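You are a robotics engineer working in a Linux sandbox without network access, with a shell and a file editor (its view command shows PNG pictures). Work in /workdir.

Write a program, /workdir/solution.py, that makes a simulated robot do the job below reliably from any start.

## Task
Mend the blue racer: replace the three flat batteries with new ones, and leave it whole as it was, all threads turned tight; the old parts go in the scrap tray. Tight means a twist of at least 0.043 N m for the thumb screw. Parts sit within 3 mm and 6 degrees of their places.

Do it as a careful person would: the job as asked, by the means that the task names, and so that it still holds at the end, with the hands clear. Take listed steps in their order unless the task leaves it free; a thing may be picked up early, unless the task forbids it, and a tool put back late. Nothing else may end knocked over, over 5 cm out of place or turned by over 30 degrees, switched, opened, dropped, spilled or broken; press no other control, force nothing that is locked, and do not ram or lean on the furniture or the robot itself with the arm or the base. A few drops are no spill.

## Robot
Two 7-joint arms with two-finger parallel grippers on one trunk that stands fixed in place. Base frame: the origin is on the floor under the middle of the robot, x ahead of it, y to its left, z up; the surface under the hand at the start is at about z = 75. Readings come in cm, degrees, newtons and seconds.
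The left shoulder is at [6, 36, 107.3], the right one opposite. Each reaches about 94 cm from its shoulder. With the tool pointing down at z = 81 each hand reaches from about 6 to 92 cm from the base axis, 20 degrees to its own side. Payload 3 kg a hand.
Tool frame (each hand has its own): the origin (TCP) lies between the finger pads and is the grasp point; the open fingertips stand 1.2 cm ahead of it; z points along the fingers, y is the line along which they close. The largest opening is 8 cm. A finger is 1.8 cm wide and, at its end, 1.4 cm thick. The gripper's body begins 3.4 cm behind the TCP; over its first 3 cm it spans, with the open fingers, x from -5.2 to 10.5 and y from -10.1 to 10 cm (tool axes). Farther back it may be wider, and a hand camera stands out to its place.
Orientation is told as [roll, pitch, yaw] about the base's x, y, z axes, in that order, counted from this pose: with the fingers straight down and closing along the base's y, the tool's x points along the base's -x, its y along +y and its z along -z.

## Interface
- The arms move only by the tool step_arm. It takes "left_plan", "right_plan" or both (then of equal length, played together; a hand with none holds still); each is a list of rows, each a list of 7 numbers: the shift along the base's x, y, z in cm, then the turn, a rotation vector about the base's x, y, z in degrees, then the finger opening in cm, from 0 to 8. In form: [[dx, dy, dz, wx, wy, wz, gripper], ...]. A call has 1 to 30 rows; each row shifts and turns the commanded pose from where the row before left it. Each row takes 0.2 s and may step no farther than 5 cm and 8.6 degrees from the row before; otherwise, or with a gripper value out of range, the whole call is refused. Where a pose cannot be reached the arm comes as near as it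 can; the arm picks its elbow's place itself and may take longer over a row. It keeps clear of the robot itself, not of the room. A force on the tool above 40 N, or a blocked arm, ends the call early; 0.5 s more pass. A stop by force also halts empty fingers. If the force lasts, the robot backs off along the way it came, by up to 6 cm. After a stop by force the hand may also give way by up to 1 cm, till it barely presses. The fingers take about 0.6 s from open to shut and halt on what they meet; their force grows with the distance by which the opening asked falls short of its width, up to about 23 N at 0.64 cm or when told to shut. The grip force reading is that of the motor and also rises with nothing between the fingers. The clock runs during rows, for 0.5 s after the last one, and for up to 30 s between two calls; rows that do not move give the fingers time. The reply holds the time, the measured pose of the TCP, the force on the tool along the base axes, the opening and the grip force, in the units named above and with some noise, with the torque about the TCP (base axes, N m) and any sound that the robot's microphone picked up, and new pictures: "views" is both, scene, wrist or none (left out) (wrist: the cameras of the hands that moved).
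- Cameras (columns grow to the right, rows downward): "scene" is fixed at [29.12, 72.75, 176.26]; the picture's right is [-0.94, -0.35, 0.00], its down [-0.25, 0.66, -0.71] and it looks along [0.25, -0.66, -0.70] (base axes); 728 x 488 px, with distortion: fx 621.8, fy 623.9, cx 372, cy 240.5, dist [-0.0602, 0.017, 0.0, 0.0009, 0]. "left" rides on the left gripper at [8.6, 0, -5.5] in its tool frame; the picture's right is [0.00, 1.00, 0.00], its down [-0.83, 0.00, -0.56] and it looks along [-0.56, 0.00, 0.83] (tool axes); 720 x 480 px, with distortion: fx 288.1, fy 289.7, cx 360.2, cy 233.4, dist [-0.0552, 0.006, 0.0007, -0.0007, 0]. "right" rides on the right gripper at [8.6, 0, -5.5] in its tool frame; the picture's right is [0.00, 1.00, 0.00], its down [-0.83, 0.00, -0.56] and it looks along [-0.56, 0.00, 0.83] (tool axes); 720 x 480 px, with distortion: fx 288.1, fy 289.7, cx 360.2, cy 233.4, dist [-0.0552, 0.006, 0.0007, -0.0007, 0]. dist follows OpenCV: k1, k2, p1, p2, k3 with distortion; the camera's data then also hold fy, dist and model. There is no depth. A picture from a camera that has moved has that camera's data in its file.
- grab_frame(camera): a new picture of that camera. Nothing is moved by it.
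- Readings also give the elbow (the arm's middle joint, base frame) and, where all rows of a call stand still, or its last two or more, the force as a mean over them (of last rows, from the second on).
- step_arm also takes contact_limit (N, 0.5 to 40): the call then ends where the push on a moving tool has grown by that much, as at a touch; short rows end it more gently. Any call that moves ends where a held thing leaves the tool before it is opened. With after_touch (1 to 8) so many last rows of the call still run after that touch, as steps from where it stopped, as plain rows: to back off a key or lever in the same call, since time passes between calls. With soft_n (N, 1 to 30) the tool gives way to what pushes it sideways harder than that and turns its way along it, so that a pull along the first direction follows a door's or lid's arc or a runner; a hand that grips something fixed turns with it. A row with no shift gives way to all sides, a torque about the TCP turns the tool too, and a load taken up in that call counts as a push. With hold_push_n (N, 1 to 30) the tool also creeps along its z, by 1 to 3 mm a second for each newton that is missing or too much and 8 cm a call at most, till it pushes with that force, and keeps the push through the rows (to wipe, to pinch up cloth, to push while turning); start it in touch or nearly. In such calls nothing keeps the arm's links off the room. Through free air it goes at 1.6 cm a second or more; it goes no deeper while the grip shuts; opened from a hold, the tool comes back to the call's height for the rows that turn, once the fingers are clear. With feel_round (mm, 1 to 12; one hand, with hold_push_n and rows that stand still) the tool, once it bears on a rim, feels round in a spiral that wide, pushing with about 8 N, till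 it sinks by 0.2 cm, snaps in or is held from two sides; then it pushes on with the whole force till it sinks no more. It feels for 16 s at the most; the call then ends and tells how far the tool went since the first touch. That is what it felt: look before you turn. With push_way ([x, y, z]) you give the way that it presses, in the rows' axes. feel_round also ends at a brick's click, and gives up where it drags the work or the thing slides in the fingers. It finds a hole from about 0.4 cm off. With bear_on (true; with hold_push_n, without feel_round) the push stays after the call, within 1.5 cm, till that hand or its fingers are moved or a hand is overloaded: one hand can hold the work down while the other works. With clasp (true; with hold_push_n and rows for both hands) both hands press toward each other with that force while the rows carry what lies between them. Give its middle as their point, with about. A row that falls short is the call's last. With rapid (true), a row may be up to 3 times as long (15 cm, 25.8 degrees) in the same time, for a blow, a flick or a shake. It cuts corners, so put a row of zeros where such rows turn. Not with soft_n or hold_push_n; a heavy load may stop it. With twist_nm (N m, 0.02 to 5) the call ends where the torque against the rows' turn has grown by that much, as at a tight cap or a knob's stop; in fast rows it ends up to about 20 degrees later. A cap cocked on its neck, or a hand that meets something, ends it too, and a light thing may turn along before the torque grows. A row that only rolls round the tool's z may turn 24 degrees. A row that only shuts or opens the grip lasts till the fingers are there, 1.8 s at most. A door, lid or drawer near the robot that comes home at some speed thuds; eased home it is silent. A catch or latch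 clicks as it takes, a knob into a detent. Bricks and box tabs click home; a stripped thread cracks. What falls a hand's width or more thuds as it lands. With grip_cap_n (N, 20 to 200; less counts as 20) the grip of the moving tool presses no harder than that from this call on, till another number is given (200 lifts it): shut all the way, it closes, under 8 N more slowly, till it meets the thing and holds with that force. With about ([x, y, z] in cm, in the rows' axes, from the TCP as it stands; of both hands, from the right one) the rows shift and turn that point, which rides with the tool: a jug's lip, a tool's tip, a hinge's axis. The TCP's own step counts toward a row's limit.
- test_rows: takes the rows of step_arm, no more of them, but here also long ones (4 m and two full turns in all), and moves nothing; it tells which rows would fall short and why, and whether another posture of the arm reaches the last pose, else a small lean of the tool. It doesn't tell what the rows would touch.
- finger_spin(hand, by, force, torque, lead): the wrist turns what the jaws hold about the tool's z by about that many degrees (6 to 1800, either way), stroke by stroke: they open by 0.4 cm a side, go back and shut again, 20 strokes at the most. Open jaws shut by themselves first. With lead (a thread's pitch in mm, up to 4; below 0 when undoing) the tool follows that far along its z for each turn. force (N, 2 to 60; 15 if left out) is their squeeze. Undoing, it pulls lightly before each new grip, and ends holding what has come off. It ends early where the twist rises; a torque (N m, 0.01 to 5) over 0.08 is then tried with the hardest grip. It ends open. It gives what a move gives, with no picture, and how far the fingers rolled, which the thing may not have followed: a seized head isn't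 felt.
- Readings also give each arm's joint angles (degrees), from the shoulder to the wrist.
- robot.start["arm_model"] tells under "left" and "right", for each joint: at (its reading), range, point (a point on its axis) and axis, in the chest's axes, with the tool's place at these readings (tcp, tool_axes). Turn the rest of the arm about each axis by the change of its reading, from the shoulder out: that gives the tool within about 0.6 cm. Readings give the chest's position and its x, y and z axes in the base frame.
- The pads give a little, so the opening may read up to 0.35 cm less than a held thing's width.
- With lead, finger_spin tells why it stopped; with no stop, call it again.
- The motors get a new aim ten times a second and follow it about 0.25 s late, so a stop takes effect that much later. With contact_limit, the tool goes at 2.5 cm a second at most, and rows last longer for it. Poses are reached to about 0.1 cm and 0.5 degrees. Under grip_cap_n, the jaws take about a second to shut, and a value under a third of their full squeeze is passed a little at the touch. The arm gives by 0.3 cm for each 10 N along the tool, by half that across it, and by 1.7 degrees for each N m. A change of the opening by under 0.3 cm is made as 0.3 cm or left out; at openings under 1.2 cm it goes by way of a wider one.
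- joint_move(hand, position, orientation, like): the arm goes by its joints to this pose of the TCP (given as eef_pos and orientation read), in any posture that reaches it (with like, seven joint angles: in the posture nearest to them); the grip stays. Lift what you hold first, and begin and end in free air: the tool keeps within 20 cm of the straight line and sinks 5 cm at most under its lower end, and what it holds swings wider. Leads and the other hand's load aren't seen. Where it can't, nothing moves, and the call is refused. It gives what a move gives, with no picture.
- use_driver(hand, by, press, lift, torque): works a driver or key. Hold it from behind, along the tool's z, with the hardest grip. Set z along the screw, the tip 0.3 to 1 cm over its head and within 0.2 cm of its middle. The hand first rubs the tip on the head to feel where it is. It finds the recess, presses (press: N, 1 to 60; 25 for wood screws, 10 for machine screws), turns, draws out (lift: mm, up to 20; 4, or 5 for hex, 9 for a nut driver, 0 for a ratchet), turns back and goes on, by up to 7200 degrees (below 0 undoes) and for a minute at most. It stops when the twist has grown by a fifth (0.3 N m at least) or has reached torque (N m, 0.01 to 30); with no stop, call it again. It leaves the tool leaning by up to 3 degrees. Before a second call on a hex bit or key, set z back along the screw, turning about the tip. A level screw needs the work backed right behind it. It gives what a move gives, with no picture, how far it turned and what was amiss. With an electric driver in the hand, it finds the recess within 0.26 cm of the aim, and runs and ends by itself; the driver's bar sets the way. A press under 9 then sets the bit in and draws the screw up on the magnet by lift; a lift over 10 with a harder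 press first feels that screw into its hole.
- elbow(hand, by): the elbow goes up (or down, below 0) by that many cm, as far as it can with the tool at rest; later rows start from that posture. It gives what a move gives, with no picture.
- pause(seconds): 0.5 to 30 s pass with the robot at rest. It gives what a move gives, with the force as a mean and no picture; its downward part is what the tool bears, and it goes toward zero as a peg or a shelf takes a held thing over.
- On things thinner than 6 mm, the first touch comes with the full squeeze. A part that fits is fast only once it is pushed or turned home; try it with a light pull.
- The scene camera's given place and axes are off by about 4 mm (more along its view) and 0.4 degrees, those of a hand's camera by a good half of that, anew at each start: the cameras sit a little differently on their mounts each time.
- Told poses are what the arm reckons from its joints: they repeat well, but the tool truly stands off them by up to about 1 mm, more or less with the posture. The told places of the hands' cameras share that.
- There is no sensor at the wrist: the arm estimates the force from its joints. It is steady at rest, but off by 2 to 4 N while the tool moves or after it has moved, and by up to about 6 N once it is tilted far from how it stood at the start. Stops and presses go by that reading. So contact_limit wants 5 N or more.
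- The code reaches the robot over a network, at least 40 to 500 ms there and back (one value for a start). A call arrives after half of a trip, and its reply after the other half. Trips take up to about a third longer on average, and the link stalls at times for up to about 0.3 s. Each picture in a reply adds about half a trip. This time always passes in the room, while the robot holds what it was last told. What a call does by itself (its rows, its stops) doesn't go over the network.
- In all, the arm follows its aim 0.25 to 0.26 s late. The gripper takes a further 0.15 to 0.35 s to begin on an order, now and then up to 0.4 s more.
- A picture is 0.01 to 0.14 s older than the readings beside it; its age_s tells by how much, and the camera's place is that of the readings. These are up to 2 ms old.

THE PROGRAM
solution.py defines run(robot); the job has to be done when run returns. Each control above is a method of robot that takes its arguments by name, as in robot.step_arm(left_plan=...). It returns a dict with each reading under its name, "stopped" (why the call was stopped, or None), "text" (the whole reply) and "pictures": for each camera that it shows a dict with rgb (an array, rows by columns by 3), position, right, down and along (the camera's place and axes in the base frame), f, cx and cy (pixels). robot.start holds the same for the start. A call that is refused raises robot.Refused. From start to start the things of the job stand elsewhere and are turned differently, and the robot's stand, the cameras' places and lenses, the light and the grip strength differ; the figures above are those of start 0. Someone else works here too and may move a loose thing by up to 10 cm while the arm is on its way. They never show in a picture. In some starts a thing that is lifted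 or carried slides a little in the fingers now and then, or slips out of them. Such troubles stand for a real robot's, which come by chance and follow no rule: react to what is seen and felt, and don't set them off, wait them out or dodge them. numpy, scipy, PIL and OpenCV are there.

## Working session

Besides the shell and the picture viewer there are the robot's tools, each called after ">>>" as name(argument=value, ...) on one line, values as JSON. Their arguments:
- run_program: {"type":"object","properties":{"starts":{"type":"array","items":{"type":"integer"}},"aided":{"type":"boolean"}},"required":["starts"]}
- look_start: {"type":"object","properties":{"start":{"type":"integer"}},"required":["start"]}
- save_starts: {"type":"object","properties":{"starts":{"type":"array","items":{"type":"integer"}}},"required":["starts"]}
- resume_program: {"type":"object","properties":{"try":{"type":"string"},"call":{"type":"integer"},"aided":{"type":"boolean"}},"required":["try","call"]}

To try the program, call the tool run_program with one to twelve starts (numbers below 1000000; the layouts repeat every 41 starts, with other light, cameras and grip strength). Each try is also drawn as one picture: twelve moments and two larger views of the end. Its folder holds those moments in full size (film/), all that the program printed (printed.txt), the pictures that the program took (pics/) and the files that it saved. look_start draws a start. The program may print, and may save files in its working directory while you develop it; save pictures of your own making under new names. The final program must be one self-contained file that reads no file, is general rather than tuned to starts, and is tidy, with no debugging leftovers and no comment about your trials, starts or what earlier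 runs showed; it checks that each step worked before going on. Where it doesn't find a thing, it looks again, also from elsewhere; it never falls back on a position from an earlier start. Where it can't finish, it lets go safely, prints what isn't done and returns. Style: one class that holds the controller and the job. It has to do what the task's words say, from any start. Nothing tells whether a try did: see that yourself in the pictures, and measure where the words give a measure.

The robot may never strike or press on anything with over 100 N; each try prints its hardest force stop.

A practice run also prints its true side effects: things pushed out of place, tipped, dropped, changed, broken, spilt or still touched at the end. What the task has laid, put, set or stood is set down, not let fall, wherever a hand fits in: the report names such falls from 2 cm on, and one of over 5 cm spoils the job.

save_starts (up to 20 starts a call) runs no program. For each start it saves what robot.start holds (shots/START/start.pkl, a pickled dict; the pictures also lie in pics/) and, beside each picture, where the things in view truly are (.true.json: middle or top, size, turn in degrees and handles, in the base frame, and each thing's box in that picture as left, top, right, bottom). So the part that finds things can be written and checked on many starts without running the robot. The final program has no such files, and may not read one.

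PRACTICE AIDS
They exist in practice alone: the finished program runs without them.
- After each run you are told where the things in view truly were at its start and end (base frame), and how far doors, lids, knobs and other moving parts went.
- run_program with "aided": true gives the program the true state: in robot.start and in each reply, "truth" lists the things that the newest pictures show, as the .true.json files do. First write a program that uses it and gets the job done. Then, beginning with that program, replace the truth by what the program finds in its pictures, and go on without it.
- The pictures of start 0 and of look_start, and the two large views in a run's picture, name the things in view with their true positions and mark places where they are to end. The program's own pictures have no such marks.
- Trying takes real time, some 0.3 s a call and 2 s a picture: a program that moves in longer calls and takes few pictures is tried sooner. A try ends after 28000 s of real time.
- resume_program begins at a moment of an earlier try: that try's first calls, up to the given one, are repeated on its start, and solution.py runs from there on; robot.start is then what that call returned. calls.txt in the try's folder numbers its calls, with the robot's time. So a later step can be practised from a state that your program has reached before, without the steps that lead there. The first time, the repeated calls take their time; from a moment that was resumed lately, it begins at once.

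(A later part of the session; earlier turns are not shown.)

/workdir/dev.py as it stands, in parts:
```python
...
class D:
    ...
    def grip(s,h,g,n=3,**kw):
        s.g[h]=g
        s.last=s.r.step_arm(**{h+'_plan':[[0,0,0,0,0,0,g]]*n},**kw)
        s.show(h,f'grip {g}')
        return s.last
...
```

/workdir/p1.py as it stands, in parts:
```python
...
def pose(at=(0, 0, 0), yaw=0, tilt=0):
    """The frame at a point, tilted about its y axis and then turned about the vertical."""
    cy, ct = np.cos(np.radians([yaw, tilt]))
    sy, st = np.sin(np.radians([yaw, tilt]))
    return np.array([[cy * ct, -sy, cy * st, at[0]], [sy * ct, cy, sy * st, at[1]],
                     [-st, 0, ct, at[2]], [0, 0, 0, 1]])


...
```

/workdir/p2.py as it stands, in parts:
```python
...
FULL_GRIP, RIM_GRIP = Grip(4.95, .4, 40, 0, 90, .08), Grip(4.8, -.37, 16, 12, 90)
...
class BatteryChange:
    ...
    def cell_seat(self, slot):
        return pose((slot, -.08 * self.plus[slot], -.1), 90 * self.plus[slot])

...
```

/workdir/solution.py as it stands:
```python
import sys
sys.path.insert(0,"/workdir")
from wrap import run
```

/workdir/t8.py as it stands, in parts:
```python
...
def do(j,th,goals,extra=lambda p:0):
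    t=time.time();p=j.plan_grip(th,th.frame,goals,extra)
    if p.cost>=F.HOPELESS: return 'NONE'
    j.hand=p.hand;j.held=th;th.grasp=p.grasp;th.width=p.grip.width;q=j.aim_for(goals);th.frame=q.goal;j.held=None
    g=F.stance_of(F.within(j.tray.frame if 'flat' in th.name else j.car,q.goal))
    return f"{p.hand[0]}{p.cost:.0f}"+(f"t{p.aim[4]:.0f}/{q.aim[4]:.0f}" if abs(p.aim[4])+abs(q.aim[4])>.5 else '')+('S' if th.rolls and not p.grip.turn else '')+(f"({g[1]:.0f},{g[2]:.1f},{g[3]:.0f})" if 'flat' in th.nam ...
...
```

```bash
cd /workdir && sed -n 420,830p p2.py
```

```text
        score = np.mean(supports(views)[-3:])
        if thing.rolls:
            score += .4 * np.clip(band(views, frame, thing.band) / .4, -1, 1) - .3
        elif len(parts) > 1:
            score += .3 * fit(views, parts[1:], frame, [.1, .1, .1, 0, 0, 0]).match - .1
        homes = [other.home for other in self.things if other.name == thing.name]
        if thing is not self.tray and all(distance(home, frame) > 2 for home in homes):
            before = self.beside_car(self.first_views, frame[2, 3])
            score -= max(np.mean(supports(before)[-2:]) - .2, 0)
        if score < .7:
            score -= .08 * sum(np.hypot(*(miss[:2] - frame[:2, 3])) < 3 for miss in self.misses)
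        return score

    def recognise(self, thing, views, middle, half):
        """The likeliest frame of a thing anywhere about the middle, with its score."""
        best = SimpleNamespace(score=0, frame=None)
        for masked, parts, frame in self.sightings(thing, views, middle, half):
            for turned in (frame, frame @ pose(yaw=180)):
                score = self.rate(thing, masked, parts, turned)
                if score > best.score:
                    best = SimpleNamespace(score=score, frame=turned)
        return best

    def look_over(self, thing, spot, half):
        """Looks for a thing from all sides of a spot, given in the car's frame."""
        point = place(self.car, [*np.clip(spot, (-45, -5), (45, 16)), 0])
        if not self.held:
            self.use("left" if point[1] > 0 else "right")
            self.move(opening=8)
        views = self.look_round(point, 10, (60, -20, -100, -180))
        return self.recognise(thing, views, place(self.car, [*spot, 0]), half)

    def search(self, thing):
        """Looks where the thing was last, and then all over the table."""
        last, best = within(self.car, thing.frame)[:2, 3], SimpleNamespace(score=0)
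        spots = sorted(product((-44, -22, 0, 22, 44), (-5, 16)),
                       key=lambda spot: np.hypot(*(spot - last)))
        for spot in [last, *spots]:
            found = self.look_over(thing, spot, 19)
            if found.score > DOUBTFUL:
                there = within(self.car, found.frame)[:2, 3]
                if found.score < SURE or np.hypot(*(there - spot)) > 9:
                    found = self.look_over(thing, there, 7)
            best = max(best, found, key=lambda each: each.score)
            if best.score > SURE:
                break
        if best.score < DOUBTFUL:
            raise LookupError(f"{thing.name} is nowhere to be seen")
        thing.settled = distance(best.frame, thing.frame) < .7
        thing.frame, thing.seen = best.frame, True

    def find_car(self, views):
        """Finds the car roughly: two looks from different places have to agree."""
        guess, height = None, TABLE_HEIGHT - TABLE
        for y in (0, 0, 20, -20, 0, 0):
            frame = sweep(views, [BODY, MAT], 0, (65, 0), 50, [height], range(0, 360, 3), .4, 1)[0]
            self.car = fit(views, [BODY, MAT], frame, [1, 1, .3, 0, 0, 2], 1).frame
            if guess is not None and distance(guess, self.car) < 3:
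                return views
            point = (min(self.car[0, 3] - 6, 65), self.car[1, 3] - 4 + y, height)
            guess = self.car
            if not self.held:
                self.use("left" if point[1] > 0 else "right")
            views = self.look_round(point, 20, (35, -45), back=4)
        raise LookupError("the racer is nowhere to be seen")

    def calibrate(self):
        """Finds how the camera sits on the hand at work, from views of the hole in the
        stand, whose height is felt. Returns the views."""
        self.move(opening=3)
        views = self.look_round(place(self.car, (-2, 5, 0)), 13, (40, -70), back=2)
        self.car = fit(views[:1], [SEATED_HEAD, SWITCH, STAND_HOLE], self.car,
                       [1, 1, 0, 0, 0, 2], 1.2).frame
        views += self.look_round(place(self.car, (-5, 3, 0)), 7, (-180, -90, 0))
        hole = place(self.car, (*STAND, STAND_TOP))
        for turn, yaw in enumerate((55, -30, -120, -200)):
            aim = wound(self.hand, np.r_[hole + 5.5 * UP, yaw * SIDE[self.hand], 0])
            if turn == 0:
                self.travel(aim)
            self.descend(aim)
            views.append(self.look())
        sightings = [(view, fit([view], [STAND_HOLE], self.car, [1, 1, 0, 0, 0, 0], .9))
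                     for view in views]
        sightings = [(view, project(view, place(found.frame, (*STAND, STAND_TOP))))
                     for view, found in sightings if found.match > .6]
        if len(sightings) < 5:
            raise RuntimeError("the stand does not show")

        def adjust(hole, height_doubt):
            def errors(x):
                gaps = [project(mounted(view, x[:6]), hole + x[6:]) - pixel
                        for view, pixel in sightings]
                return np.r_[np.ravel(gaps), x[:6] / .6, x[8] / height_doubt]
            solved = least_squares(errors, np.zeros(9), loss="cauchy", x_scale=.1)
            if np.median(abs(solved.fun[:-7])) > .8:
                raise RuntimeError("the views of the stand do not agree")
            return solved.x[:6], hole + solved.x[6:]

        aim = wound(self.hand, np.r_[hole + FINGERTIP * UP, 0, 0])
        if reach_left(self.hand, frame_of(aim)) > 1:
            aim[:3] = adjust(hole, 2)[1] + FINGERTIP * UP
            self.go(raised(aim, 4.2), opening=0)
            self.descend(raised(aim, 1.2))
            if not self.touch(2.2):
                raise RuntimeError("the stand is not felt")
            hole = np.r_[aim[:2], self.stance()[2] - FINGERTIP]
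            self.lift(4)
        self.mount[self.hand], hole = adjust(hole, .01)
        views = [mounted(view, self.mount[self.hand]) for view in views]
        self.car[:3, 3] += hole - place(self.car, (*STAND, STAND_TOP))
        found = fit(views[:5], [SEATED_HEAD, SWITCH, STAND_HOLE], self.car, [.4, .4, 0, 0, 0, 2], .5)
        if found.match < .45:
            raise RuntimeError("the racer is not where it seemed to be")
        self.car = found.frame
        return views[:3]

    # ----------------------------------------------------------------------- planning

    def obstacles(self, but):
        """The blocks of the jig and of all loose things but one, for intrusion()."""
        blocks = [(self.car, block) for block in JIG]
        for thing in self.things:
            if thing.seen and thing is not but:
                level = frame_of(stance_of(thing.frame) * [1, 1, 1, 1, 0])
                own = [block_round(place(within(level, thing.frame), shape))
                       for shape, _ in thing.looks[0]]
                blocks += [(level, block) for block in (TRAY_WALLS if thing is self.tray else own)]
        return (np.array([np.linalg.inv(frame @ pose((x, y, top)))[:3]
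                          for frame, (x, y, _, _, top) in blocks]),
                np.array([block[2:4] for _, block in blocks])[..., None])

    def strain(self, hand, stance, opening, obstacles):
        """How awkward a stance is: by stretch, twist, lack of room and mishaps at it."""
        frame, roll = frame_of(stance), abs(wrist_roll(hand, stance))
        reach = reach_left(hand, frame)
        points = place(frame, np.concatenate([PALM - .3 * UP, *fingers(opening)]))
        mishaps = sum(np.linalg.norm((stance - miss) / [1.5, 1.5, 4, 20, 15]) < 1
                      for miss in self.misses)
        return (.02 * max(15 - reach, 0) + 60 * max(.4 - reach, 0) + .004 * roll + 15 * mishaps
                + 3 * max(roll - 160, 0) + 80 * intrusion(obstacles, points, .15))

    def plan_place(self, hand, thing, grasp, width, goals, obstacles, limit=np.inf):
        """The easiest stance that brings a held thing to one of the ranked goals."""
        best = SimpleNamespace(cost=limit)
        for crowding, goal in goals:
            if crowding >= best.cost:
                break
            _, _, _, yaw, lean = stance_of(goal @ np.linalg.inv(grasp))
            for tilt in tilts(24) if thing.rolls and abs(grasp[1, 0]) > .9 else [lean]:
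                cost = crowding + .1 * abs(tilt) + 10 * max(abs(tilt) - 58, 0)
                if cost < best.cost:
                    at = goal[:3, 3] - place(pose(yaw=yaw, tilt=tilt), grasp[:3, 3])
                    aim = wound(hand, np.r_[at, yaw, tilt])
                    cost += self.strain(hand, aim, width + .8, obstacles)
                    if cost < best.cost:
                        best = SimpleNamespace(cost=cost, aim=aim, goal=goal)
        return best

    def grips_on(self, thing, frame):
        """All ways for either hand to take hold of a thing at a frame."""
        _, _, _, yaw, lean = stance_of(frame)
        on_end = thing is self.screw and abs(frame[2, 2]) > .8
        if on_end:
            lean = 0 if frame[2, 2] > 0 else 180
        for grip, yaw in product(thing.grips, range(0, 180, 15) if on_end else [yaw]):
            point, yaw = place(frame, (grip.along, 0, 0)), yaw + grip.skew
            squared = pose(point, yaw, 0 if grip.turn else lean) @ pose((-grip.along, 0, 0))
            slope = 0 if on_end else abs(frame[2, 0 if grip.turn else 1])
            most = 0 if on_end and not lean else grip.tilt
            for half_turn, tilt in product((0, 180), tilts(most)):
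                pad = np.array([grip.aside, 0, grip.bite + slope * grip.width / 2 - FINGERTIP])
                if thing is self.screw and tilt:
                    # A tilted finger holds it nearer to its low corner, to clear the ground.
                    room = (height_at_rest(thing, lean) - .26) / abs(np.sin(np.radians(tilt)))
                    pad[0] = -np.sign(tilt) * np.clip(room - .9, -.7, 0)
                tool = pose(point, yaw + grip.turn + half_turn, tilt) @ pose(-pad)
                for hand in SIDE:
                    yield SimpleNamespace(
                        hand=hand, aim=wound(hand, stance_of(tool)), grip=grip, tool=tool,
                        frame=squared, opening=min(grip.width + 1.4 + .05 * abs(grip.skew), 7.6),
                        cost=grip.cost + .1 * abs(tilt) + 60 * slope + (hand != self.hand))

    def plan_grip(self, thing, frame, goals, extra=lambda plan: 0, limit=HOPELESS):
        """The easiest grip on a thing at a frame that also serves for one of the goals.
        Where there is none, its cost is the limit."""
        obstacles, best = self.obstacles(thing), SimpleNamespace(cost=limit)
        goals = ranked(thing, goals, obstacles)
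        for plan in sorted(self.grips_on(thing, frame), key=lambda each: each.cost):
            if plan.cost >= best.cost:
                break
            plan.cost += self.strain(plan.hand, plan.aim, plan.opening, obstacles) + extra(plan)
            plan.grasp, spare = within(plan.tool, plan.frame), best.cost - plan.cost
            placing = self.plan_place(plan.hand, thing, plan.grasp, plan.grip.width, goals,
                                      obstacles, spare)
            if placing.cost < spare:
                plan.cost, best = plan.cost + placing.cost, plan
        return best

    def way_out(self, thing):
        """The level shift that frees a thing just taken from what hangs over it."""
        points = np.concatenate([place(thing.grasp, hull_of(thing)), PALM, *fingers(thing.width)])
        points, obstacles = place(self.tool(), points) + 1.6 * UP, self.obstacles(thing)
        return min([np.zeros(3), *ring(1, 2.5, 4.5)], key=lambda shift:
                   intrusion(obstacles, points + shift, .2) + .02 * np.linalg.norm(shift))

    def rests(self, thing):
        return [self.car @ pose((x, y, BOARD + height_at_rest(thing, tilt)), yaw, tilt)
                for x, y, yaw, tilt in thing.rests]

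    def on_car(self, frames):
        return [self.car @ frame for frame in frames]

    # ----------------------------------------------------------------------- handling

    def reach_for(self, thing, plan):
        """Brings the open fingers round a thing, checking on the way that it is there."""
        self.use(plan.hand)
        self.travel(plan.aim, plan.opening)
        planned = thing.frame

        def aim():
            shift = stance_of(thing.frame) - stance_of(planned)
            shift[3] = (shift[3] + 180) % 360 - 180
            return plan.aim + shift * [1, 1, 1, 1, 0]

        self.sight(thing, 1.5)
        self.descend(raised(aim(), 2.3))
        self.sight(thing, .7)
        self.settle(raised(aim(), 1.5))
        if self.lift(aim()[2] - self.stance()[2], step=.2, contact_limit=6):
            if self.stance()[2] > aim()[2] + .15 + max(plan.grip.bite, 0) / 2:
                thing.seen, thing.settled = thing.seat is not None, False
                raise RuntimeError(f"the fingers do not get round {thing.name}")
            self.lift(.1)
        else:
            self.settle(aim())

    def sight(self, thing, span):
        """Makes sure of a thing's place: by the car if it is seated there, else by itself.
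        One that is hidden, or that a search has just found again in its place, need not show."""
        views = [self.look()]
        if thing.seat is None:
            line = outline(self.beside_car(views, thing.frame[2, 3])[0], thing.frame,
                           thing.looks[0][0][0], np.eye(3))
            hidden = line is None or len(line[0]) < RIM_POINTS / 3
            thing.seen = hidden or self.see(thing, views, span) or thing.settled
            if not thing.seen:
                raise RuntimeError(f"{thing.name} is not where it was")
        elif thing is self.cover or not self.see(thing, views, .3):
            marks = [SWITCH, TAB_HOLE if thing is self.cover else THREAD_HOLE]
            found = fit(views, marks, self.car, [.3, .3, 0, 0, 0, 0], .6)
            if found.match > .5 and distance(found.frame, self.car) > .3:
                self.car = found.frame
            thing.frame = self.car @ thing.seat

    def close_on(self, thing, plan):
        thing.settled = thing.lifted = False
        self.move(opening=0, wait=3)
        if abs(self.width() - plan.grip.width) > .35:
            thing.seen, thing.seat = False, None
            raise RuntimeError(f"the fingers have missed {thing.name}")
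        # The pads square the thing up and centre it between them.
        thing.grasp = plan.grasp.copy()
        if not plan.grip.skew:
            thing.grasp[[0, 2], 3] = within(self.tool(), thing.frame)[[0, 2], 3]
        thing.width, thing.seat, self.held = self.width(), None, thing

    def in_bay(self, cell):
        frame = within(self.car, cell.frame)
        return (abs(frame[:3, 3] - [0, 0, -.1]) < [2.9, .5, .3]).all() and abs(frame[1, 0]) > .99

    def lift_out(self, cell, plan):
        """In the bay only the rims of a battery's ends stand above the contacts. It is
        lifted by these on to the ledge beside the bay, and takes a full grip there."""
        floor = self.stance()
        self.touch(.8)
        floor[2] = min(self.stance()[2], self.car[2, 3] + FINGERTIP + .2)
        for height in (CONTACT_TOP, CONTACT_TOP + .1):
            self.move(opening=plan.opening)
            self.settle(raised(floor, height))
            self.move(opening=0, wait=3)
            if self.width() < 5.1:
                break
        self.close_on(cell, plan)
        obstacles = self.obstacles(cell)
        ledge = min((floor + np.r_[self.car[:3, :3] @ [x, LEDGE, .25], 0, 0] for x in (-1.25, 1.25)),
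                    key=lambda stance: self.strain(self.hand, stance, 5.8, obstacles))
        self.lift(1.25, step=.2)
        self.go(raised(ledge, 1.3), step=.7)
        self.touch(1)
        self.held, cell.frame = None, self.tool() @ cell.grasp
        cell.frame[2, 3] = floor[2] - FINGERTIP + height_at_rest(cell, 0)
        self.move(opening=5.8)
        self.lift(ledge[2] - self.stance()[2], step=.3, contact_limit=6)
        self.close_on(cell, plan)

    def pick(self, thing, plan):
        """Shuts the fingers on a thing, and lifts it clear."""
        if thing is self.cover and self.is_covered():
            return self.unlatch(plan)
        if plan.grip is RIM_GRIP and self.in_bay(thing):
            self.lift_out(thing, plan)
        else:
            self.close_on(thing, plan)
            self.look()
        shift = self.way_out(thing)
        if shift.any():
            self.lift(.4)
            self.move([*shift, 0, 0], step=.4, contact_limit=6)
        self.lift(.8 if thing.rolls else 1.6, step=.4)

    def take(self, thing, goals, extra=lambda plan: 0):
        """Picks a thing up in a grip that serves for one of the goals. If there is no such
        grip, the thing is first laid on a free place where there is one."""
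        for _ in range(3):
            if not thing.seen:
                self.search(thing)
            plan, via = self.plan_grip(thing, thing.frame, goals(), extra), None
            if plan.cost > EASY:
                rests = [rest for rest in self.rests(thing) if distance(rest, thing.frame) > 3
                         and self.plan_grip(thing, rest, goals(), limit=EASY).cost < EASY]
                detour = self.plan_grip(thing, thing.frame, rests) if rests else plan
                if detour.cost + 10 < plan.cost:
                    plan, via = detour, rests
            if plan.cost >= HOPELESS:
                raise LookupError(f"{thing.name} lies where no hand gets at it")
            self.misses.append(plan.aim)
            self.reach_for(thing, plan)
            self.pick(thing, plan)
            self.misses.pop()
            if via is None:
                return
            self.lay(via)
            thing.seen = False
        raise RuntimeError(f"{thing.name} gives no good grip")

    def aim_for(self, goals):
        thing, obstacles = self.held, self.obstacles(self.held)
        return self.plan_place(self.hand, thing, thing.grasp, thing.width,
                               ranked(thing, goals, obstacles), obstacles)

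    def lower(self, goal, depth, force=5):
        """Lowers the held thing on a goal from just above it, until it bears. Returns by
        how much it then stands too high."""
        aim = self.aim_for([goal]).aim
        self.settle(raised(aim, depth))
        self.touch(depth + .4, force)
        return self.stance()[2] - aim[2]

    def release(self, room=.8):
        thing, self.held = self.held, None
        thing.frame, thing.seen = self.tool() @ thing.grasp, True
        self.move(opening=min(thing.width + room, 8), wait=2)
        self.lift(3, step=1)

    def lay(self, goals, allowance=.5):
        """Lays the held thing down at the handiest of the goals."""
        lowest = min(goal[2, 3] for goal in goals)
        for _ in range(3):
            plan = self.aim_for(goals)
            self.travel(raised(plan.aim, 2))
            self.look()
            stopped = self.lift(plan.aim[2] + 2 - self.stance()[2], step=.5, contact_limit=9)
            if not stopped and self.lower(plan.goal, 1.5) + plan.goal[2, 3] < lowest + allowance:
                return self.release(1.4 if self.held is self.cover else .8)
            goals = [goal for goal in goals if distance(goal, plan.goal) > 1.5] or goals
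        raise RuntimeError(f"there is no room to lay {self.held.name} down")

    def insert(self, goals, marks, shifts, allowance, force=5):
        """Brings the held thing into a place on the car or its board that fits it closely.
        Where it stands too high, it is tried again after each of the shifts."""
        plan = self.aim_for(self.on_car(goals))
        goal = within(self.car, plan.goal)
        self.travel(raised(plan.aim, 2.6))
        if marks and not self.see_car([self.look()], marks):
            self.find_marks(marks)
            self.travel(raised(self.aim_for([self.car @ goal]).aim, 2.6))
        self.descend(raised(self.aim_for([self.car @ goal]).aim, 2.2))
        view = self.look()
        if marks:
            self.see_car([view], marks)
        for shift in [np.zeros(3), *shifts]:
            excess = self.lower(self.car @ pose(shift) @ goal, 1.3, force)
            if excess < allowance or "snap" in self.reading["text"]:
                return
            self.lift(.8)
            self.look()
        raise RuntimeError(f"{self.held.name} does not go into its place")

    def find_marks(self, marks):
        """Looks for marks of the car from other sides, and then for the car as a whole."""
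        for _ in range(2):
            middle = np.mean([shape.mean(0) for shape, _ in marks], 0) * [1, 1, 0]
            views = self.look_round(place(self.car, middle), 8, (0, -90, -180), back=3)
            if any([self.see_car([view], marks) for view in views]):
                return
            height = self.car[2, 3]
            views = self.find_car(views)
            self.car[2, 3] = height
            self.car = fit(views, [SWITCH, STAND_HOLE, *marks], self.car, [1, 1, 0, 0, 0, 2], 1.2).frame
        raise RuntimeError("the marks on the racer do not show")

    def clear_hand(self):
        """Lays down what the hand holds, and takes the hand up and out of harm's way."""
        if self.held:
            try:
                self.lay(self.rests(self.held))
            except RuntimeError as trouble:
                print(trouble)
        if self.held:
```

```bash
cd /workdir && sed -n 830,1200p p2.py
```

```text
        if self.held:
            self.lift(-15, step=.3, contact_limit=6)
            self.release()
        if self.hand:
            self.move(opening=max(self.opening[self.hand], self.width() + .8)
                      if self.width() < 7.2 else 8)
            self.lift(max(self.car[2, 3] + 6 - self.stance()[2], 0), step=1)

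    def persist(self, step):
        self.misses = []
        for _ in range(7):
            try:
                return step()
            except RuntimeError as trouble:
                print(trouble)
                self.clear_hand()
        raise LookupError("a step keeps going wrong")

    # ---------------------------------------------------------------------- the steps

    def add(self, kind, seat, seated=False):
        thing = SimpleNamespace(**kind, frame=self.car @ seat, home=self.car @ seat,
                                seat=seat if seated else None, seen=True, settled=False,
                                lifted=False)
        self.things.append(thing)
        return thing

    def survey(self):
        """Finds the car, calibrates both hands on it, and takes stock of the board."""
        starts = {hand: self.look(hand, self.robot.start["pictures"][hand]) for hand in SIDE}
        self.find_car(list(starts.values()))
        views, first = [], None
        for hand in (self.hand, OTHER[self.hand]):
            self.use(hand)
            views += self.calibrate()
            first = self.car.copy() if first is None else first
            if distance(first, self.car) < .5:
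                self.offset[hand] += (first - self.car)[:3, 3]
                self.car = first.copy()
            self.move(opening=8)
            views += self.look_round(place(self.car, (16 * SIDE[hand], 9, 0)), 14, (-20, -120))
            self.park(hand)
            views += [self.look(), mounted(starts[hand], self.mount[hand])]
        self.first_views, self.things = views, []
        self.screw = self.add(SCREW, pose((*THREAD, SCREW_TIGHT)), seated=True)
        self.cover = self.add(COVER, COVER_SEAT, seated=True)
        self.flat = [self.add(FLAT_CELL, pose((x, 0, -.1), 90), seated=True) for x in sorted(SLOTS)]
        self.new = [self.add(NEW_CELL, clip) for clip in CLIPS]
        self.tray = self.add(TRAY, pose((0, 10, BOARD + 1.5)))
        found = self.recognise(self.tray, views, self.car[:3, 3], 35)
        if found.score > SURE:
            self.tray.frame = found.frame
        else:
            self.search(self.tray)

    def over_thread(self, height, roll=0):
        """The upright stance over the thread, with the fingertips at a height."""
        stance = np.r_[place(self.car, (*THREAD, height + FINGERTIP)), 0, 0]
        stance[3] = SIDE[self.hand] * (roll - wrist_roll(self.hand, stance))
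        return stance

    def feel_head(self):
        """The height of the screw's head above the chassis."""
        aim = self.over_thread(SCREW_LOOSE + 1)
        self.go(raised(aim, .5))
        self.go(aim, opening=0)
        self.touch(1.6)
        height = self.stance()[2] - FINGERTIP - self.car[2, 3]
        self.lift(1.2)
        return height

    def surround_head(self, height):
        """Brings the open fingers round the screw's head, with their tips at a height."""
        self.go(self.over_thread(self.head_height + .5), opening=2.6)
        self.descend(self.over_thread(height))
        self.settle(self.over_thread(height))

    def strokes(self, count, way):
        """Turns the screw by wrist strokes; upward of zero the way undoes it."""
        for _ in range(count):
            self.move([0, 0, 0, self.over_thread(0)[3] - 144 * way - self.stance()[3], 0], 2.6)
            self.move([0, 0, 0, 288 * way, 0], 0)
            if abs(self.width() - 1.47) > .3:
                raise RuntimeError("the fingers have missed the screw")

    def centre_on_head(self):
        """Finds the screw's head from two opposite sides, so that the errors cancel."""
        head = (disc(.77, -.425, .425, THREAD), WARM)
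        frames = []
        self.travel(self.over_thread(3, -90), 3)
        for roll in (-90, 90):
            self.descend(self.over_thread(3, roll))
            found = fit([self.look()], [head], self.car @ pose((0, 0, self.head_height - .425)),
                        [.5, .5, 0, 0, 0, 0], .6)
            if found.match < .5:
                return False
            frames.append(found.frame)
        self.car[:2, 3] = np.mean(frames, 0)[:2, 3]
        return True

    def screw_hand(self):
        frame = self.car @ pose((*THREAD, 2.4))
        return max(SIDE, key=lambda hand: reach_left(hand, frame))

    def unscrew(self):
        self.use(self.screw_hand())
        if not self.centre_on_head():
            self.find_marks([SWITCH, SEATED_HEAD])
            raise RuntimeError("the screw's head does not show")
        self.head_height = self.feel_head()
        self.tight_height = self.tight_height or self.head_height
        for count in (8, 3, 3):
            self.surround_head(self.tight_height - .2)
            self.strokes(count, 1)
            self.move(opening=2.6)
            self.lift(1.5)
            self.head_height = self.feel_head()
            if self.head_height > self.tight_height + .3:
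                break
        else:
            raise RuntimeError("the screw does not come loose")
        self.surround_head(self.head_height - .575)
        self.strokes(1, 1)
        self.move(opening=2.6)
        self.lift(2)
        self.screw.seat = None
        self.screw.frame = self.car @ pose((*THREAD, self.head_height - .425))

    def stand_screw(self):
        """Puts the screw, from wherever it is, upright in its stand."""
        screw, goals = self.screw, upright(STAND, SCREW_STOOD)
        if not screw.seen:
            self.find_screw()
        if self.is_upright() and distance(screw.frame, self.car @ goals[0]) < .6:
            return
        self.take(screw, lambda: self.on_car(goals))
        self.insert(goals, [STAND_HOLE], ring(.12), .65)
        self.release(1.4)
        screw.frame = self.car @ goals[0]
        if not self.see(screw, [self.look()], .3):
            screw.seen = False
            raise RuntimeError("the screw has not stayed in its stand")

    def find_screw(self):
        self.search(self.screw)
        for hole, height in ((STAND, SCREW_STOOD), (THREAD, SCREW_LOOSE)):
            if distance(self.screw.frame, self.car @ pose((*hole, height))) < .6:
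                self.screw.frame = pose(self.screw.frame[:3, 3])

    def is_covered(self):
        seat = within(self.car @ COVER_SEAT, self.cover.frame)
        return np.linalg.norm(seat[:3, 3]) < .5 and seat[0, 0] > .99

    def unlatch(self, plan):
        """Pulls the cover off its catch, while the other hand holds the car down."""
        other = OTHER[self.hand]
        press = self.holding_stance(other, plan.aim)
        outside = press + [-3, 12 * SIDE[other], 10, 0, 0]
        try:
            self.go(outside, other, opening=3)
            self.go(raised(press, 1.6), other, step=2)
            if not self.touch(2.6, 6, other) or abs(self.stance(other)[2] - press[2]) > .5:
                raise RuntimeError("the other hand does not feel the racer")
            self.move(hand=other, wait=8, hold_push_n=15, bear_on=True, push_way=[0, 0, -1])
            self.close_on(self.cover, plan)
            gap = self.stance()[2] - self.stance(other)[2]
            self.lift(1.2, step=.1)
            if self.stance()[2] - self.stance(other)[2] < gap + .8:
                self.go(plan.aim, step=.3)
                self.cover.seat, self.held = COVER_SEAT, None
                self.move(opening=plan.opening)
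                raise RuntimeError("the cover does not come off its catch")
        finally:
            held, self.held = self.held, None
            self.move([0, 3 * SIDE[other], 4, 0, 0], hand=other, step=2)
            self.move(outside - self.stance(other), hand=other)
            self.park(other)
            self.held = held

    def holding_stance(self, hand, facing):
        """The stance that presses on the chassis in front of the other hand's stance."""
        end = np.sign(frame_of(facing)[:3, 0] @ self.car[:3, 0])
        return wound(hand, stance_of(self.car @ pose((8.7 * end, 0, 1.5), 90 + 90 * end, -28)))

    def room_to_hold(self, plan):
        """The cost of a grip on the seated cover that leaves the other hand no way in."""
        if not self.is_covered():
            return 0
        other = OTHER[plan.hand]
        press = frame_of(self.holding_stance(other, plan.aim))
        return (HOPELESS * (plan.tool[1, 0] * SIDE[plan.hand] > 0 or plan.aim[4] > 1)
                + 20 * max(.4 - reach_left(other, press), 0))

    def remove_cover(self):
        if not self.cover.seen:
            self.search(self.cover)
        if self.cover.frame[2, 3] < self.car[2, 3] + BOARD + .8:
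            return
        self.take(self.cover, lambda: self.rests(self.cover), self.room_to_hold)
        self.lay(self.rests(self.cover))

    def in_tray(self, cell):
        return (abs(within(self.tray.frame, cell.frame)[:3, 3]) < [5, 4, 1.6]).all()

    def see_tray(self):
        load = [cell for cell in self.flat if cell.seen and self.in_tray(cell)]
        before = self.tray.frame
        if not self.see(self.tray, [self.look()], 1.5):
            self.search(self.tray)
        for cell in load:
            cell.frame = pose((self.tray.frame - before)[:3, 3]) @ cell.frame

    def count_scrap(self):
        """Finds anew those batteries that show in the tray."""
        out = [cell for cell in self.flat if cell.seat is None]
        for cell in out:
            cell.seen = False
        self.move(opening=8)
        views = self.look_round(self.tray.frame[:3, 3], 13, (60, -20, -100, -180), back=-3)
        for cell in out:
            found = self.recognise(cell, views, self.tray.frame[:3, 3], 6)
            if found.score > 2 * DOUBTFUL:
                cell.frame, cell.seen = found.frame, True

    def scrap(self, cell):
        def lanes():
            return [self.tray.frame @ lane for lane in TRAY_LANES]

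        if not cell.seen and distance(cell.frame, self.tray.frame) < 12:
            self.count_scrap()
        if not cell.seen:
            self.search(cell)
        if self.in_tray(cell):
            return
        self.take(cell, lanes)
        self.travel(raised(self.aim_for(lanes()).aim, 4.5))
        self.see_tray()
        self.lay(lanes(), 1.6)
        self.travel(self.stance())
        self.see_tray()
        self.see(cell, [self.look()], .6)
        if not self.in_tray(cell):
            cell.seen = False
            raise RuntimeError("a flat battery has missed the tray")

    def read_bay(self):
        """Reads from the marks in the empty bay on which side each slot has its plus."""
        self.use(max(SIDE, key=lambda hand: reach_left(hand, self.car) + 3 * (hand == self.hand)))
        views = self.look_round(self.car[:3, 3], 6, (-90, -180, 0), back=-2)
        for slot in SLOTS:
            match = {side: fit(views, [plus_mark(slot, side)], self.car, [.1, .1, 0, 0, 0, 0], .2).match
                     for side in (1, -1)}
            self.plus[slot] = max(match, key=match.get)
            if match[self.plus[slot]] < match[-self.plus[slot]] + .2:
                self.find_marks([SWITCH, THREAD_HOLE])
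                raise RuntimeError("the marks in the bay do not show")
        marks = [SWITCH, THREAD_HOLE, *(plus_mark(*mark) for mark in self.plus.items())]
        self.car = fit(views, marks, self.car, [.2, .2, 0, 0, 0, .5]).frame

    def cell_seat(self, slot):
        return pose((slot, -.08 * self.plus[slot], -.1), 90 * self.plus[slot])

    def fill(self, slot):
        seat = self.cell_seat(slot)
        spare = [cell for cell in self.new if cell.seat is None]
        for cell in spare:
            if not cell.seen:
                self.search(cell)
        mouth = pose(UP * (CONTACT_TOP + FULL_GRIP.bite - seat[2, 3])) @ seat
        cell = min(spare, key=lambda each: self.plan_grip(each, each.frame, [self.car @ mouth]).cost
                   - HOPELESS * (each.frame[2, 3] > self.car[2, 3] - 1))
        self.take(cell, lambda: [self.car @ mouth], lambda plan: HOPELESS * (not plan.grip.turn))
        marks = [plus_mark(x, self.plus[x]) for x in SLOTS[SLOTS.index(slot):]]
        self.insert([mouth], marks, grid([0], (.1, -.1, .2, -.2), [0]), .22)
        self.release()
        cell.frame = self.car @ seat
        shows = self.see(cell, [self.look()], .3) and distance(cell.frame, self.car @ seat) < .35
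        if not shows or not self.press_home(cell):
            cell.seen = False
            raise RuntimeError("a new battery does not lie in its slot")
        cell.seat = seat

    def press_home(self, cell):
        """Presses on a battery in its slot, and tells whether it lies as low as it should."""
        top = np.r_[cell.frame[:3, 3] + (.7 + FINGERTIP) * UP, self.stance()[3:]]
        self.go(raised(top, 1), opening=0)
        self.touch(1.5, 7)
        excess = self.stance()[2] - top[2]
        self.lift(1.5)
        return abs(excess) < .27

    def refit_cover(self):
        self.take(self.cover, lambda: [self.car @ COVER_SEAT], self.room_to_hold)
        self.insert([COVER_SEAT], [], ring(.15, .3), .12, force=16)
        self.release(1.5)
        self.cover.seat, self.cover.frame = COVER_SEAT, self.car @ COVER_SEAT

    def start_screw(self):
        """Takes the screw from its stand, and turns it into its thread."""
        screw, goals = self.screw, upright(THREAD, SCREW_LOOSE)
        self.stand_screw()
        self.take(screw, lambda: self.on_car(goals))
        self.insert(goals, [TAB_HOLE], ring(.1, .2), .22)
        self.release(1.2)
        screw.frame, self.head_height = self.car @ goals[0], SCREW_LOOSE + .425
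        self.use(self.screw_hand())
        if not self.centre_on_head():
            screw.seen = False
            raise RuntimeError("the screw has not stayed in its hole")
        for _ in range(3):
            self.surround_head(self.tight_height - .2)
            self.strokes(6, -1)
            self.move(opening=2.6)
            self.lift(1.5)
            self.head_height = self.feel_head()
            if self.head_height < self.tight_height + .27:
                return
        screw.seen = False
        raise RuntimeError("the screw has not caught its thread")

    def tighten(self):
        aim = self.over_thread(self.tight_height - .2)
        self.go(raised(aim, 1.5), opening=2.6)
        stops = 0
        for _ in range(6):
            aim[3] = self.stance()[3]
            self.settle(aim)
            self.reading = self.robot.finger_spin(hand=self.hand, by=540, force=20, lead=.7,
                                                  torque=.06)
            self.opening[self.hand] = self.width()
            stops += "twist" in (self.reading["stopped"] or "")
            if stops == 2:
                break
        self.move(opening=2.6)
        self.lift(1.5)
        if stops < 2 or abs(self.feel_head() - self.tight_height) > .1:
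            raise RuntimeError("the screw is not tight yet")

    def run(self):
        steps = [("find the racer", self.survey),
                 ("undo the thumb screw", self.unscrew),
                 ("put the screw in its stand", self.stand_screw),
                 ("take the cover off", self.remove_cover),
                 *[(f"scrap flat battery {k + 1}", lambda k=k: self.scrap(self.flat[k]))
                   for k in range(3)],
                 ("read the bay's marks", self.read_bay),
                 *[(f"fit new battery {k + 1}", lambda k=k: self.fill(SLOTS[k])) for k in range(3)],
                 ("put the cover back", self.refit_cover),
                 ("put the thumb screw back", self.start_screw),
                 ("tighten the thumb screw", self.tighten)]
        try:
            while steps:
                self.persist(steps[0][1])
                steps.pop(0)
            print("The racer is mended.")
        except (LookupError, self.robot.Refused) as trouble:
            print(f"Stopped: {trouble}. Not done: {', '.join(name for name, _ in steps)}.")
            self.clear_hand()
        if self.hand:
            self.park(self.hand)


def run(robot):
    BatteryChange(robot).run()
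```

```bash
cd /workdir && cat wrap.py faults.py t8.py build.sh fs.sh sm.sh ed.py; ls; ls runs 2>/dev/null | tail -5; nproc
```

```text
"""dev wrapper: logs every call, every fit and (aided) the true errors"""
import sys,pickle,time,traceback,json,os,numpy as np,cv2
import final as F
CFG=json.load(open('/workdir/cfg.json')) if os.path.exists('/workdir/cfg.json') else {}
def r2(x): return np.round(np.asarray(x,float),2).tolist()
def stack(n=4):
    out=[];f=sys._getframe(2)
    while f:
        if f.f_code.co_filename.endswith('final.py') and f.f_code.co_name not in('move','lift','persist','run','<lambda>','<genexpr>','<listcomp>','<dictcomp>','go'): out.append(f.f_code.co_name)
        f=f.f_back
    return '<'.join(out[:n])
class Proxy:
    def __init__(s,r): s.r=r;s.start=r.start;s.Refused=r.Refused;s.f=open('log.txt','w');s.truth=r.start.get('truth') or [];s.hook=None;s.t=0
    def log(s,*a): print(*a,file=s.f,flush=True)
    def __getattr__(s,name):
        def call(**kw):
            if s.hook: kw=s.hook(name,kw) or kw
            r=getattr(s.r,name)(**kw)
            if r.get('truth') and r.get('pictures'): s.truth=r['truth']
            if name=='grab_frame': s.log(f'c{s.r._n-1} PIC',kw['camera']);return r
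            h=kw.get('hand') or ('left' if 'left_plan' in kw else 'right');s.t=r['time']
            ex=[t[:170] for t in r['text'].split('\n') if not t.startswith(('time','left_','right_','chest','left joints','right joints','stopped in'))]
            s.log(f"c{s.r._n-1} {r['time']}",h[0],stack(3),r[h+'_eef_pos'],r[h+'_orientation'],'Fz',r[h+'_wrist_force'][2],'Mz',r[h+'_moment'][2],'w',r[h+'_width'],'j',[int(r[h+'_joint angles'][k]) for k in (0,2,6)],(r['stopped'] or '')[:60],ex or '')
            return r
        return call
NAMES={'the thumb screw':'thumb screw','the cover':'cell cover','a flat battery':'flat battery','a new battery':'fresh battery','the scrap tray':'scrap tray'}
def true_err(P,thing,frame):
    c=[t for t in P.truth if t['name']==NAMES[thing.name]]
    if not c: return None
    off={'the thumb screw':(0,0,-.575),'the cover':(-.95,0,0),'a new battery':(.1,0,0)}.get(thing.name,(0,0,0))
    p=F.place(frame,off);t=min(c,key=lambda t:np.linalg.norm(t['centre']-p));return r2(p-t['centre']),t['yaw'],t['tilt']
def run(robot):
    P=Proxy(robot);fit0=F.fit;views=[];fits=[];cases=[]
    def fit(vs,parts,frame,slack,span=0,axes=None):
        r=fit0(vs,parts,frame,slack,span,axes);st=stack(2)
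        if not st.startswith(('sightings','supports','rate')):
            P.log('     fit',st,[v.n for v in vs],'m',round(r.match,2),'d',r2((F.stance_of(r.frame)-F.stance_of(frame)+180)%360-180))
            fits.append((st,[v.n for v in vs],parts,frame,r.frame,r.match,slack,span,axes))
        return r
    F.fit=fit;m0=F.mounted
    def mounted(v,m):
        m0(v,m)
        if not hasattr(v,'n'): v.n=len(views);v.call=P.r._n-1;v.truth=P.truth;views.append(None)
        else: views[v.n].at=v.at;views[v.n].axes=v.axes
        return v
    def dump():
        pickle.dump((views,fits),open('fits.pkl','wb'));pickle.dump(cases,open('cases.pkl','wb'))
    F.mounted=mounted
    class Job(F.BatteryChange):
        def look(s,hand=None,picture=None):
            v=super().look(hand,picture);v.hand=hand or s.hand;v.tool=s.tool(v.hand);v.width=s.reading[v.hand+'_width'];v.car=None if s.car is None else s.car.copy();v.st=stack(3)
            views[v.n]=F.SimpleNamespace(**{**{k:x for k,x in vars(v).items() if k!='log'},'shades':{},'clear':np.packbits(v.clear)});return v
        def see(s,thing,vs,*a,**k):
            ok=super().see(thing,vs,*a,**k);P.log('   SEE',thing.name,ok,r2(F.stance_of(thing.frame)),'err',true_err(P,thing,thing.frame));return ok
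        def recognise(s,thing,vs,middle,half,*a):
            tr=list({tuple(t['centre']):t for v in vs for t in v.truth if t['name']==NAMES[thing.name]}.values())
            tr=[t for t in tr if not any(o.seen and o is not thing and o.name==thing.name and np.linalg.norm(o.frame[:3,3]-t['centre'])<1.1 for o in s.things)]
            case=dict(views=[v.n for v in vs],first=[v.n for v in s.first_views],car=s.car.copy(),things=[(o.name,o.frame.copy(),o.seen,o.seat) for o in s.things],k=[o is thing for o in s.things].index(True),middle=middle,half=half,truth=tr);cases.append(case)
            ok=super().recognise(thing,vs,middle,half,*a);P.truth=tr or P.truth;e=ok.score and true_err(P,thing,ok.frame)
            P.log('   RECOGNISE',thing.name,half,f'{ok.score:.2f}',ok.score and np.round(F.stance_of(F.within(s.car,ok.frame))).astype(int).tolist(),'err',e and e[0],*(['TRUE',[np.round(F.within(s.car,F.pose(t['centre']))[:3,3]).astype(int).tolist() for t in tr]] if not e or np.linalg.norm(e[0])>.5 else []))
            dump();return ok
        def see_grasp(s,v):
            super().see_grasp(v);P.log('   GRASP',s.held.name,r2(F.stance_of(s.held.grasp)),'err',true_err(P,s.held,s.tool()@s.held.grasp))
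        def see_car(s,*a,**k):
            ok=super().see_car(*a,**k);P.log('   CAR',ok,r2(F.stance_of(s.car)));return ok
        def calibrate(s):
            r=super().calibrate();P.log('   CAL',s.hand,r2(s.mount[s.hand]),r2(F.stance_of(s.car)));return r
        def reach_for(s,thing,plan,*a):
            P.log('   PLAN',thing.name,plan.hand,r2(plan.aim),'cost',round(plan.cost,1),tuple(plan.grip)[1:2]+tuple(plan.grip)[4:7]);return super().reach_for(thing,plan,*a)
        def lower(s,*a,**k):
            e=super().lower(*a,**k);P.log('   LOWER',s.held.name,round(e,2));return e
        def feel_head(s):
            e=super().feel_head();P.log('   HEAD',round(e,2));return e
        def persist(s,step,*a):
            s.step_no=getattr(s,'step_no',0)+1;P.log('STEP',s.step_no,getattr(step,'__name__',''))
            try: return super().persist(step,*a)
            except LookupError as e:
                if not CFG.get('go_on') or s.step_no in(1,2,3,4,12,13): raise
                F.print('GAVE UP',e);s.clear_hand()
    F.print=lambda *a:(print(f'c{P.r._n-1}',' '.join(map(str,a))[:60]) if not CFG.get('faults') or 'GAVE' in str(a) or 'mended' in str(a) or 'Stopped' in str(a) else 0,P.log('PRINT',f'c{P.r._n-1}',' '.join(map(str,a))[:70]))
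    job=Job(P)
    if CFG.get('faults'):
        import faults;faults.install(P,job,CFG,stack)
    try: job.run()
    except Exception: P.log(traceback.format_exc());print(traceback.format_exc()[-700:])
    finally:
        import resource;dump();print('t',P.t,'MB',resource.getrusage(0).ru_maxrss//1024)
"""dev: drops held things at random places of their carries"""
import numpy as np,zlib
def install(P,job,CFG,stack):
    c=CFG['faults'];rng=np.random.default_rng([c.get('seed',0),zlib.crc32(str(P.start['left_eef_pos']).encode()+P.start['pictures']['left']['rgb'][:9].tobytes())])
    S=dict(held=None,left=None,step=None,n=0,done=set())
    def hook(name,kw):
        if name!='step_arm': return
        if 'unlatch' in stack(3): return
        if job.held is not S['held']:
            S['held']=job.held;S['left']=None
            if job.held is not None:
                key=(id(job.held),job.step_no);p=c['p'].get(job.held.name.split()[-2 if job.held.rolls else -1],0)
                if key not in S['done'] and S['n']<c.get('most',99):
                    S['done'].add(key)
                    if rng.random()<p: S['left']=rng.uniform(*{'screw':(1.5,20),'cover':(2,32),'flat':(1.5,31),'new':(1.5,34)}[job.held.name.split()[-2 if job.held.rolls else -1]])
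        k=job.hand+'_plan' if job.hand else None
        if S['left'] is None or k not in kw or 'unlatch' in stack(3): return
        rows=[list(r) for r in kw[k]]
        for i,r in enumerate(rows):
            S['left']-=np.linalg.norm(r[:3])
            if S['left']<0: break
        else: return
        S['left']=None;S['n']+=1;i=max(i-1,0);rows=rows[:i+4]
        for r in rows[i:]: r[6]=job.held.width+.7
        rows+=[[0]*6+[rows[-1][6]]]*max(i+4-len(rows),0)
        r=P.r.step_arm(**{k:rows});P.log('FAULT',job.held.name,r[job.hand+'_eef_pos'])
        return {k:[[0]*7]*4}
    P.hook=hook

OFF={'the thumb screw':(0,0,-.575),'the cover':(-.95,0,0),'a new battery':(.1,0,0)}
def cheat(F,fit,thing,vs,t):
    best=None
    tl=(0,90,114,180) if 'screw' in thing.name else (0,15,-15,30,-30,48,-48)
    for yaw in range(0,360,15):
        for tilt in tl:
            T=F.pose(t['centre'],yaw,tilt)@F.pose(-np.array(OFF.get(thing.name,(0,0,0))))
            h=np.ptp(F.place(T,F.hull_of(thing))[:,2])
            if abs(h-np.ptp(t['foot_top_z']))>1.2: continue
            for parts in thing.looks:
                r=fit(vs,parts,T,[.1,.1,.1,0 if thing.rolls else 6,6,6])
                if best is None or r.match>best.match: best=r
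    return best.frame
import final as F,numpy as np,time,sys
from types import SimpleNamespace as NS
np.set_printoptions(suppress=True,linewidth=200,precision=1)
def job(bx,by,tray=(20.6,7.8,-90)):
    j=F.BatteryChange(NS(start={}));j.car=F.pose((bx,by,83.1),90);j.hand='left' if by>0 else 'right'
    j.screw=j.add(F.SCREW,F.pose((*F.THREAD,F.SCREW_LOOSE)));j.cover=j.add(F.COVER,F.COVER_SEAT,True)
    j.flat=[j.add(F.FLAT_CELL,F.pose((x,0,-.1),90),True) for x in sorted(F.SLOTS)];j.new=[j.add(F.NEW_CELL,c) for c in F.CLIPS]
    j.tray=j.add(F.TRAY,F.pose((*tray[:2],F.BOARD+1.5),tray[2]-90));return j
def do(j,th,goals,extra=lambda p:0):
    t=time.time();p=j.plan_grip(th,th.frame,goals,extra)
    if p.cost>=F.HOPELESS: return 'NONE'
    j.hand=p.hand;j.held=th;th.grasp=p.grasp;th.width=p.grip.width;q=j.aim_for(goals);th.frame=q.goal;j.held=None
    g=F.stance_of(F.within(j.tray.frame if 'flat' in th.name else j.car,q.goal))
    return f"{p.hand[0]}{p.cost:.0f}"+(f"t{p.aim[4]:.0f}/{q.aim[4]:.0f}" if abs(p.aim[4])+abs(q.aim[4])>.5 else '')+('S' if th.rolls and not p.grip.turn else '')+(f"({g[1]:.0f},{g[2]:.1f},{g[3]:.0f})" if 'flat' in th.name and (g[2]>-.3 or abs(np.sin(np.radians(g[3])))>.1) else f'@{g[0]:.0f}' if th is j.cover else '')+(f' T{time.time()-t:.1f}' if time.time()-t>1 else '')
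if __name__=='__main__':
  for bx,by,tr in [(63.3,12,(-3.4,13.2,-168))]+[(x,y,(20.6,7.8,-90)) for x in (63.3,73.3,78.3) for y in (-8,-3,2,7,12)]:
    j=job(bx,by,tr);o=[do(j,j.screw,j.on_car(F.upright(F.STAND,F.SCREW_STOOD))),do(j,j.cover,j.rests(j.cover),j.room_to_hold),'|']
    o+=[do(j,c,[j.tray.frame@l for l in F.TRAY_LANES]) for c in j.flat]+['|'];j.plus={0:1,-2.5:-1,2.5:-1}
    o+=[do(j,c,[j.car@j.cell_seat(s)]) for c,s in zip(j.new,F.SLOTS)]+['|',do(j,j.cover,[j.car@F.COVER_SEAT],j.room_to_hold),do(j,j.screw,j.on_car(F.upright(F.THREAD,F.SCREW_LOOSE)))]
    print(bx,by,*o)
#!/bin/sh
cd /workdir; cat p1.py p2.py > final.py; python3 -c "import final" || exit 1
if [ "$1" = final ]; then cp final.py solution.py; else printf 'import sys\nsys.path.insert(0,"/workdir")\nfrom wrap import run\n' > solution.py; fi
#!/bin/sh
for d in runs/$1; do echo "== $d"; grep -E "FAULT|RECOGNISE|PRINT|PLAN|Error" $d/log.txt | grep -vE "cost [0-4]\.[0-9] \([0-9]+, 0, 0\)|left the fingers" | sed 's/ battery//; s/  */ /g; s/RECOGNISE/REC/; s/PRINT //; s/, /,/g; s/ the / /g; s/ a / /g;s/\(\.[0-9]\)[0-9],/\1,/g' | cut -c1-110 | uniq | head -${2:-45}; done
#!/bin/sh
grep -E "$2" runs/$1/log.txt | cut -c1-${3:-170}
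def sub(pairs,f='p2.py'):
    s=open(f).read()
    for a,b in pairs:
        assert s.count(a)==1,(s.count(a),a)
        s=s.replace(a,b)
    open(f,'w').write(s)
__pycache__
aided.py
build.sh
cases.py
cfg_faults.json
data.py
dev.py
ed.py
faults.py
final.py
fitlib.py
fs.sh
head.py
j7.py
jig.py
mont.py
p1.py
p1_old.py
p1_v2.py
p2.py
p2_old.py
p2_v2.py
pics
runs
shots
show.py
slide.py
sm.sh
solution.py
start0
t1.py
t2.py
t3.py
t4.py
t5.py
t6.py
t7.py
t8.py
t9.py
tab.py
v
vis.py
wrap.py
036_start23
037_start20
037_start22
037_start23
037_start24
2
```

```bash
cd /workdir && python3 - <<'E'
s=open('t8.py').read()
s=s.replace("o+=[do(j,c,[j.car@j.cell_seat(s)]) for c,s in zip(j.new,F.SLOTS)]","o+=[do(j,c,[j.car@F.pose(F.UP*(F.CONTACT_TOP+F.FULL_GRIP.bite+.1))@j.cell_seat(s)],lambda p:F.HOPELESS*(not p.grip.turn),j.car@j.cell_seat(s)) for c,s in zip(j.new,F.SLOTS)]")
s=s.replace("def do(j,th,goals,extra=lambda p:0):","def do(j,th,goals,extra=lambda p:0,end=None):").replace("th.frame=q.goal;","th.frame=q.goal if end is None else end;")
s=s.replace('''f"{p.hand[0]}{p.cost:.0f}"''','''f"{p.hand[0]}{p.cost:.0f}b{p.grip.bite}"''')
open('t8.py','w').write(s)
E
./build.sh && python3 t8.py
```

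```text
63.3 12 r1b0.5 r0b0.33@-21 | r18b-0.37(-0,0.0,-135) T1.7 r13b-0.37(-0,1.2,45) r22b-0.37(-2,0.8,0) T2.5 | l2b0.4t4/0 l0b0.4 l0b0.4 | r1b0.33@0 r0b0.5
63.3 -8 r0b0.5 r0b0.33@-21 | r12b-0.37 r13b-0.37 r15b-0.37t0/-24 | r1b0.4t4/0 r0b0.4 r0b0.4 | r0b0.33@0 r0b0.5
63.3 -3 r0b0.5 r0b0.33@-21 | r13b-0.37 r13b-0.37 r15b-0.37t0/24 | r1b0.4t4/0 r0b0.4 r0b0.4 | r0b0.33@0 r0b0.5
63.3 2 r1b0.5 r0b0.33@-21 | r13b-0.37 r13b-0.37 r15b-0.37t0/24 | r1b0.4t4/0 r0b0.4 r0b0.4 | r0b0.33@0 r0b0.5
63.3 7 r1b0.5 r0b0.33@-21 | r13b-0.37 r13b-0.37t0/4 r15b-0.37t0/24 | l8b0.4t4/0 l0b0.4 l0b0.4 | r1b0.33@0 r0b0.5
63.3 12 r1b0.5 r0b0.33@-21 | l13b-0.37 l12b-0.37 l15b-0.37t0/-24 | l1b0.4t4/0 l0b0.4 l0b0.4 | r1b0.33@0 r0b0.5
73.3 -8 r0b0.5 r1b0.33@-21 | r13b-0.37 r13b-0.37 r15b-0.37t0/-24 | r1b0.4t4/0 r0b0.4 r0b0.4 | r1b0.33@0 r0b0.5
73.3 -3 r0b0.5 r1b0.33@-21 | r13b-0.37 r13b-0.37t0/-2 r15b-0.37t0/-24 | r1b0.4t4/0 r0b0.4 r0b0.4 | r1b0.33@0 r0b0.5
73.3 2 r1b0.5 r1b0.33@-21 | l14b-0.37 l12b-0.37 l15b-0.37t0/-24 | r2b0.4t4/0 r0b0.4 r0b0.4 | r1b0.33@0 r0b0.5
73.3 7 r1b0.5 r1b0.33@-21 | l13b-0.37 T1.3 l12b-0.37 l15b-0.37t0/-24 | l1b0.4t4/0 l0b0.4 l1b0.4 | r2b0.33@0 r0b0.5
73.3 12 l1b0.5 l1b0.33@21 | l12b-0.37 l12b-0.37 l15b-0.37t0/-24 | l1b0.4t4/0 l0b0.4 l0b0.4 | l1b0.33@0 l1b0.5
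78.3 -8 r0b0.5 r1b0.33@-21 | r13b-0.37 r13b-0.37t0/-4 r15b-0.37t0/-24 | r1b0.4t4/0 r0b0.4 r1b0.4 | r1b0.33@0 r0b0.5
78.3 -3 r0b0.5 r1b0.33@-21 | r14b-0.37t0/-12 r15b-0.37t0/-16 r16b-0.37t-2/-24 | r1b0.4t4/0 r0b0.4 r1b0.4t0/-2 | r1b0.33@0 r0b0.5
78.3 2 r1b0.5 l2b0.33@21 | l13b-0.37t-8/0 l13b-0.37 l15b-0.37t0/-24 | r4b0.4t4/-12 r1b0.4t0/-2 r3b0.4t0/-16 | l2b0.33@0 r1b0.5
78.3 7 l9b0.15 l1b0.33@21 | l13b-0.37 l13b-0.37 l15b-0.37t0/-24 | l2b0.4t4/0 l1b0.4t-4/0 l2b0.4t-16/0 | l1b0.33@0 l9b0.15
78.3 12 l1b0.5 l1b0.33@21 | l13b-0.37 l13b-0.37 l15b-0.37t0/-24 | l1b0.4t4/0 l1b0.4 l1b0.4 | l1b0.33@0 l1b0.5
```

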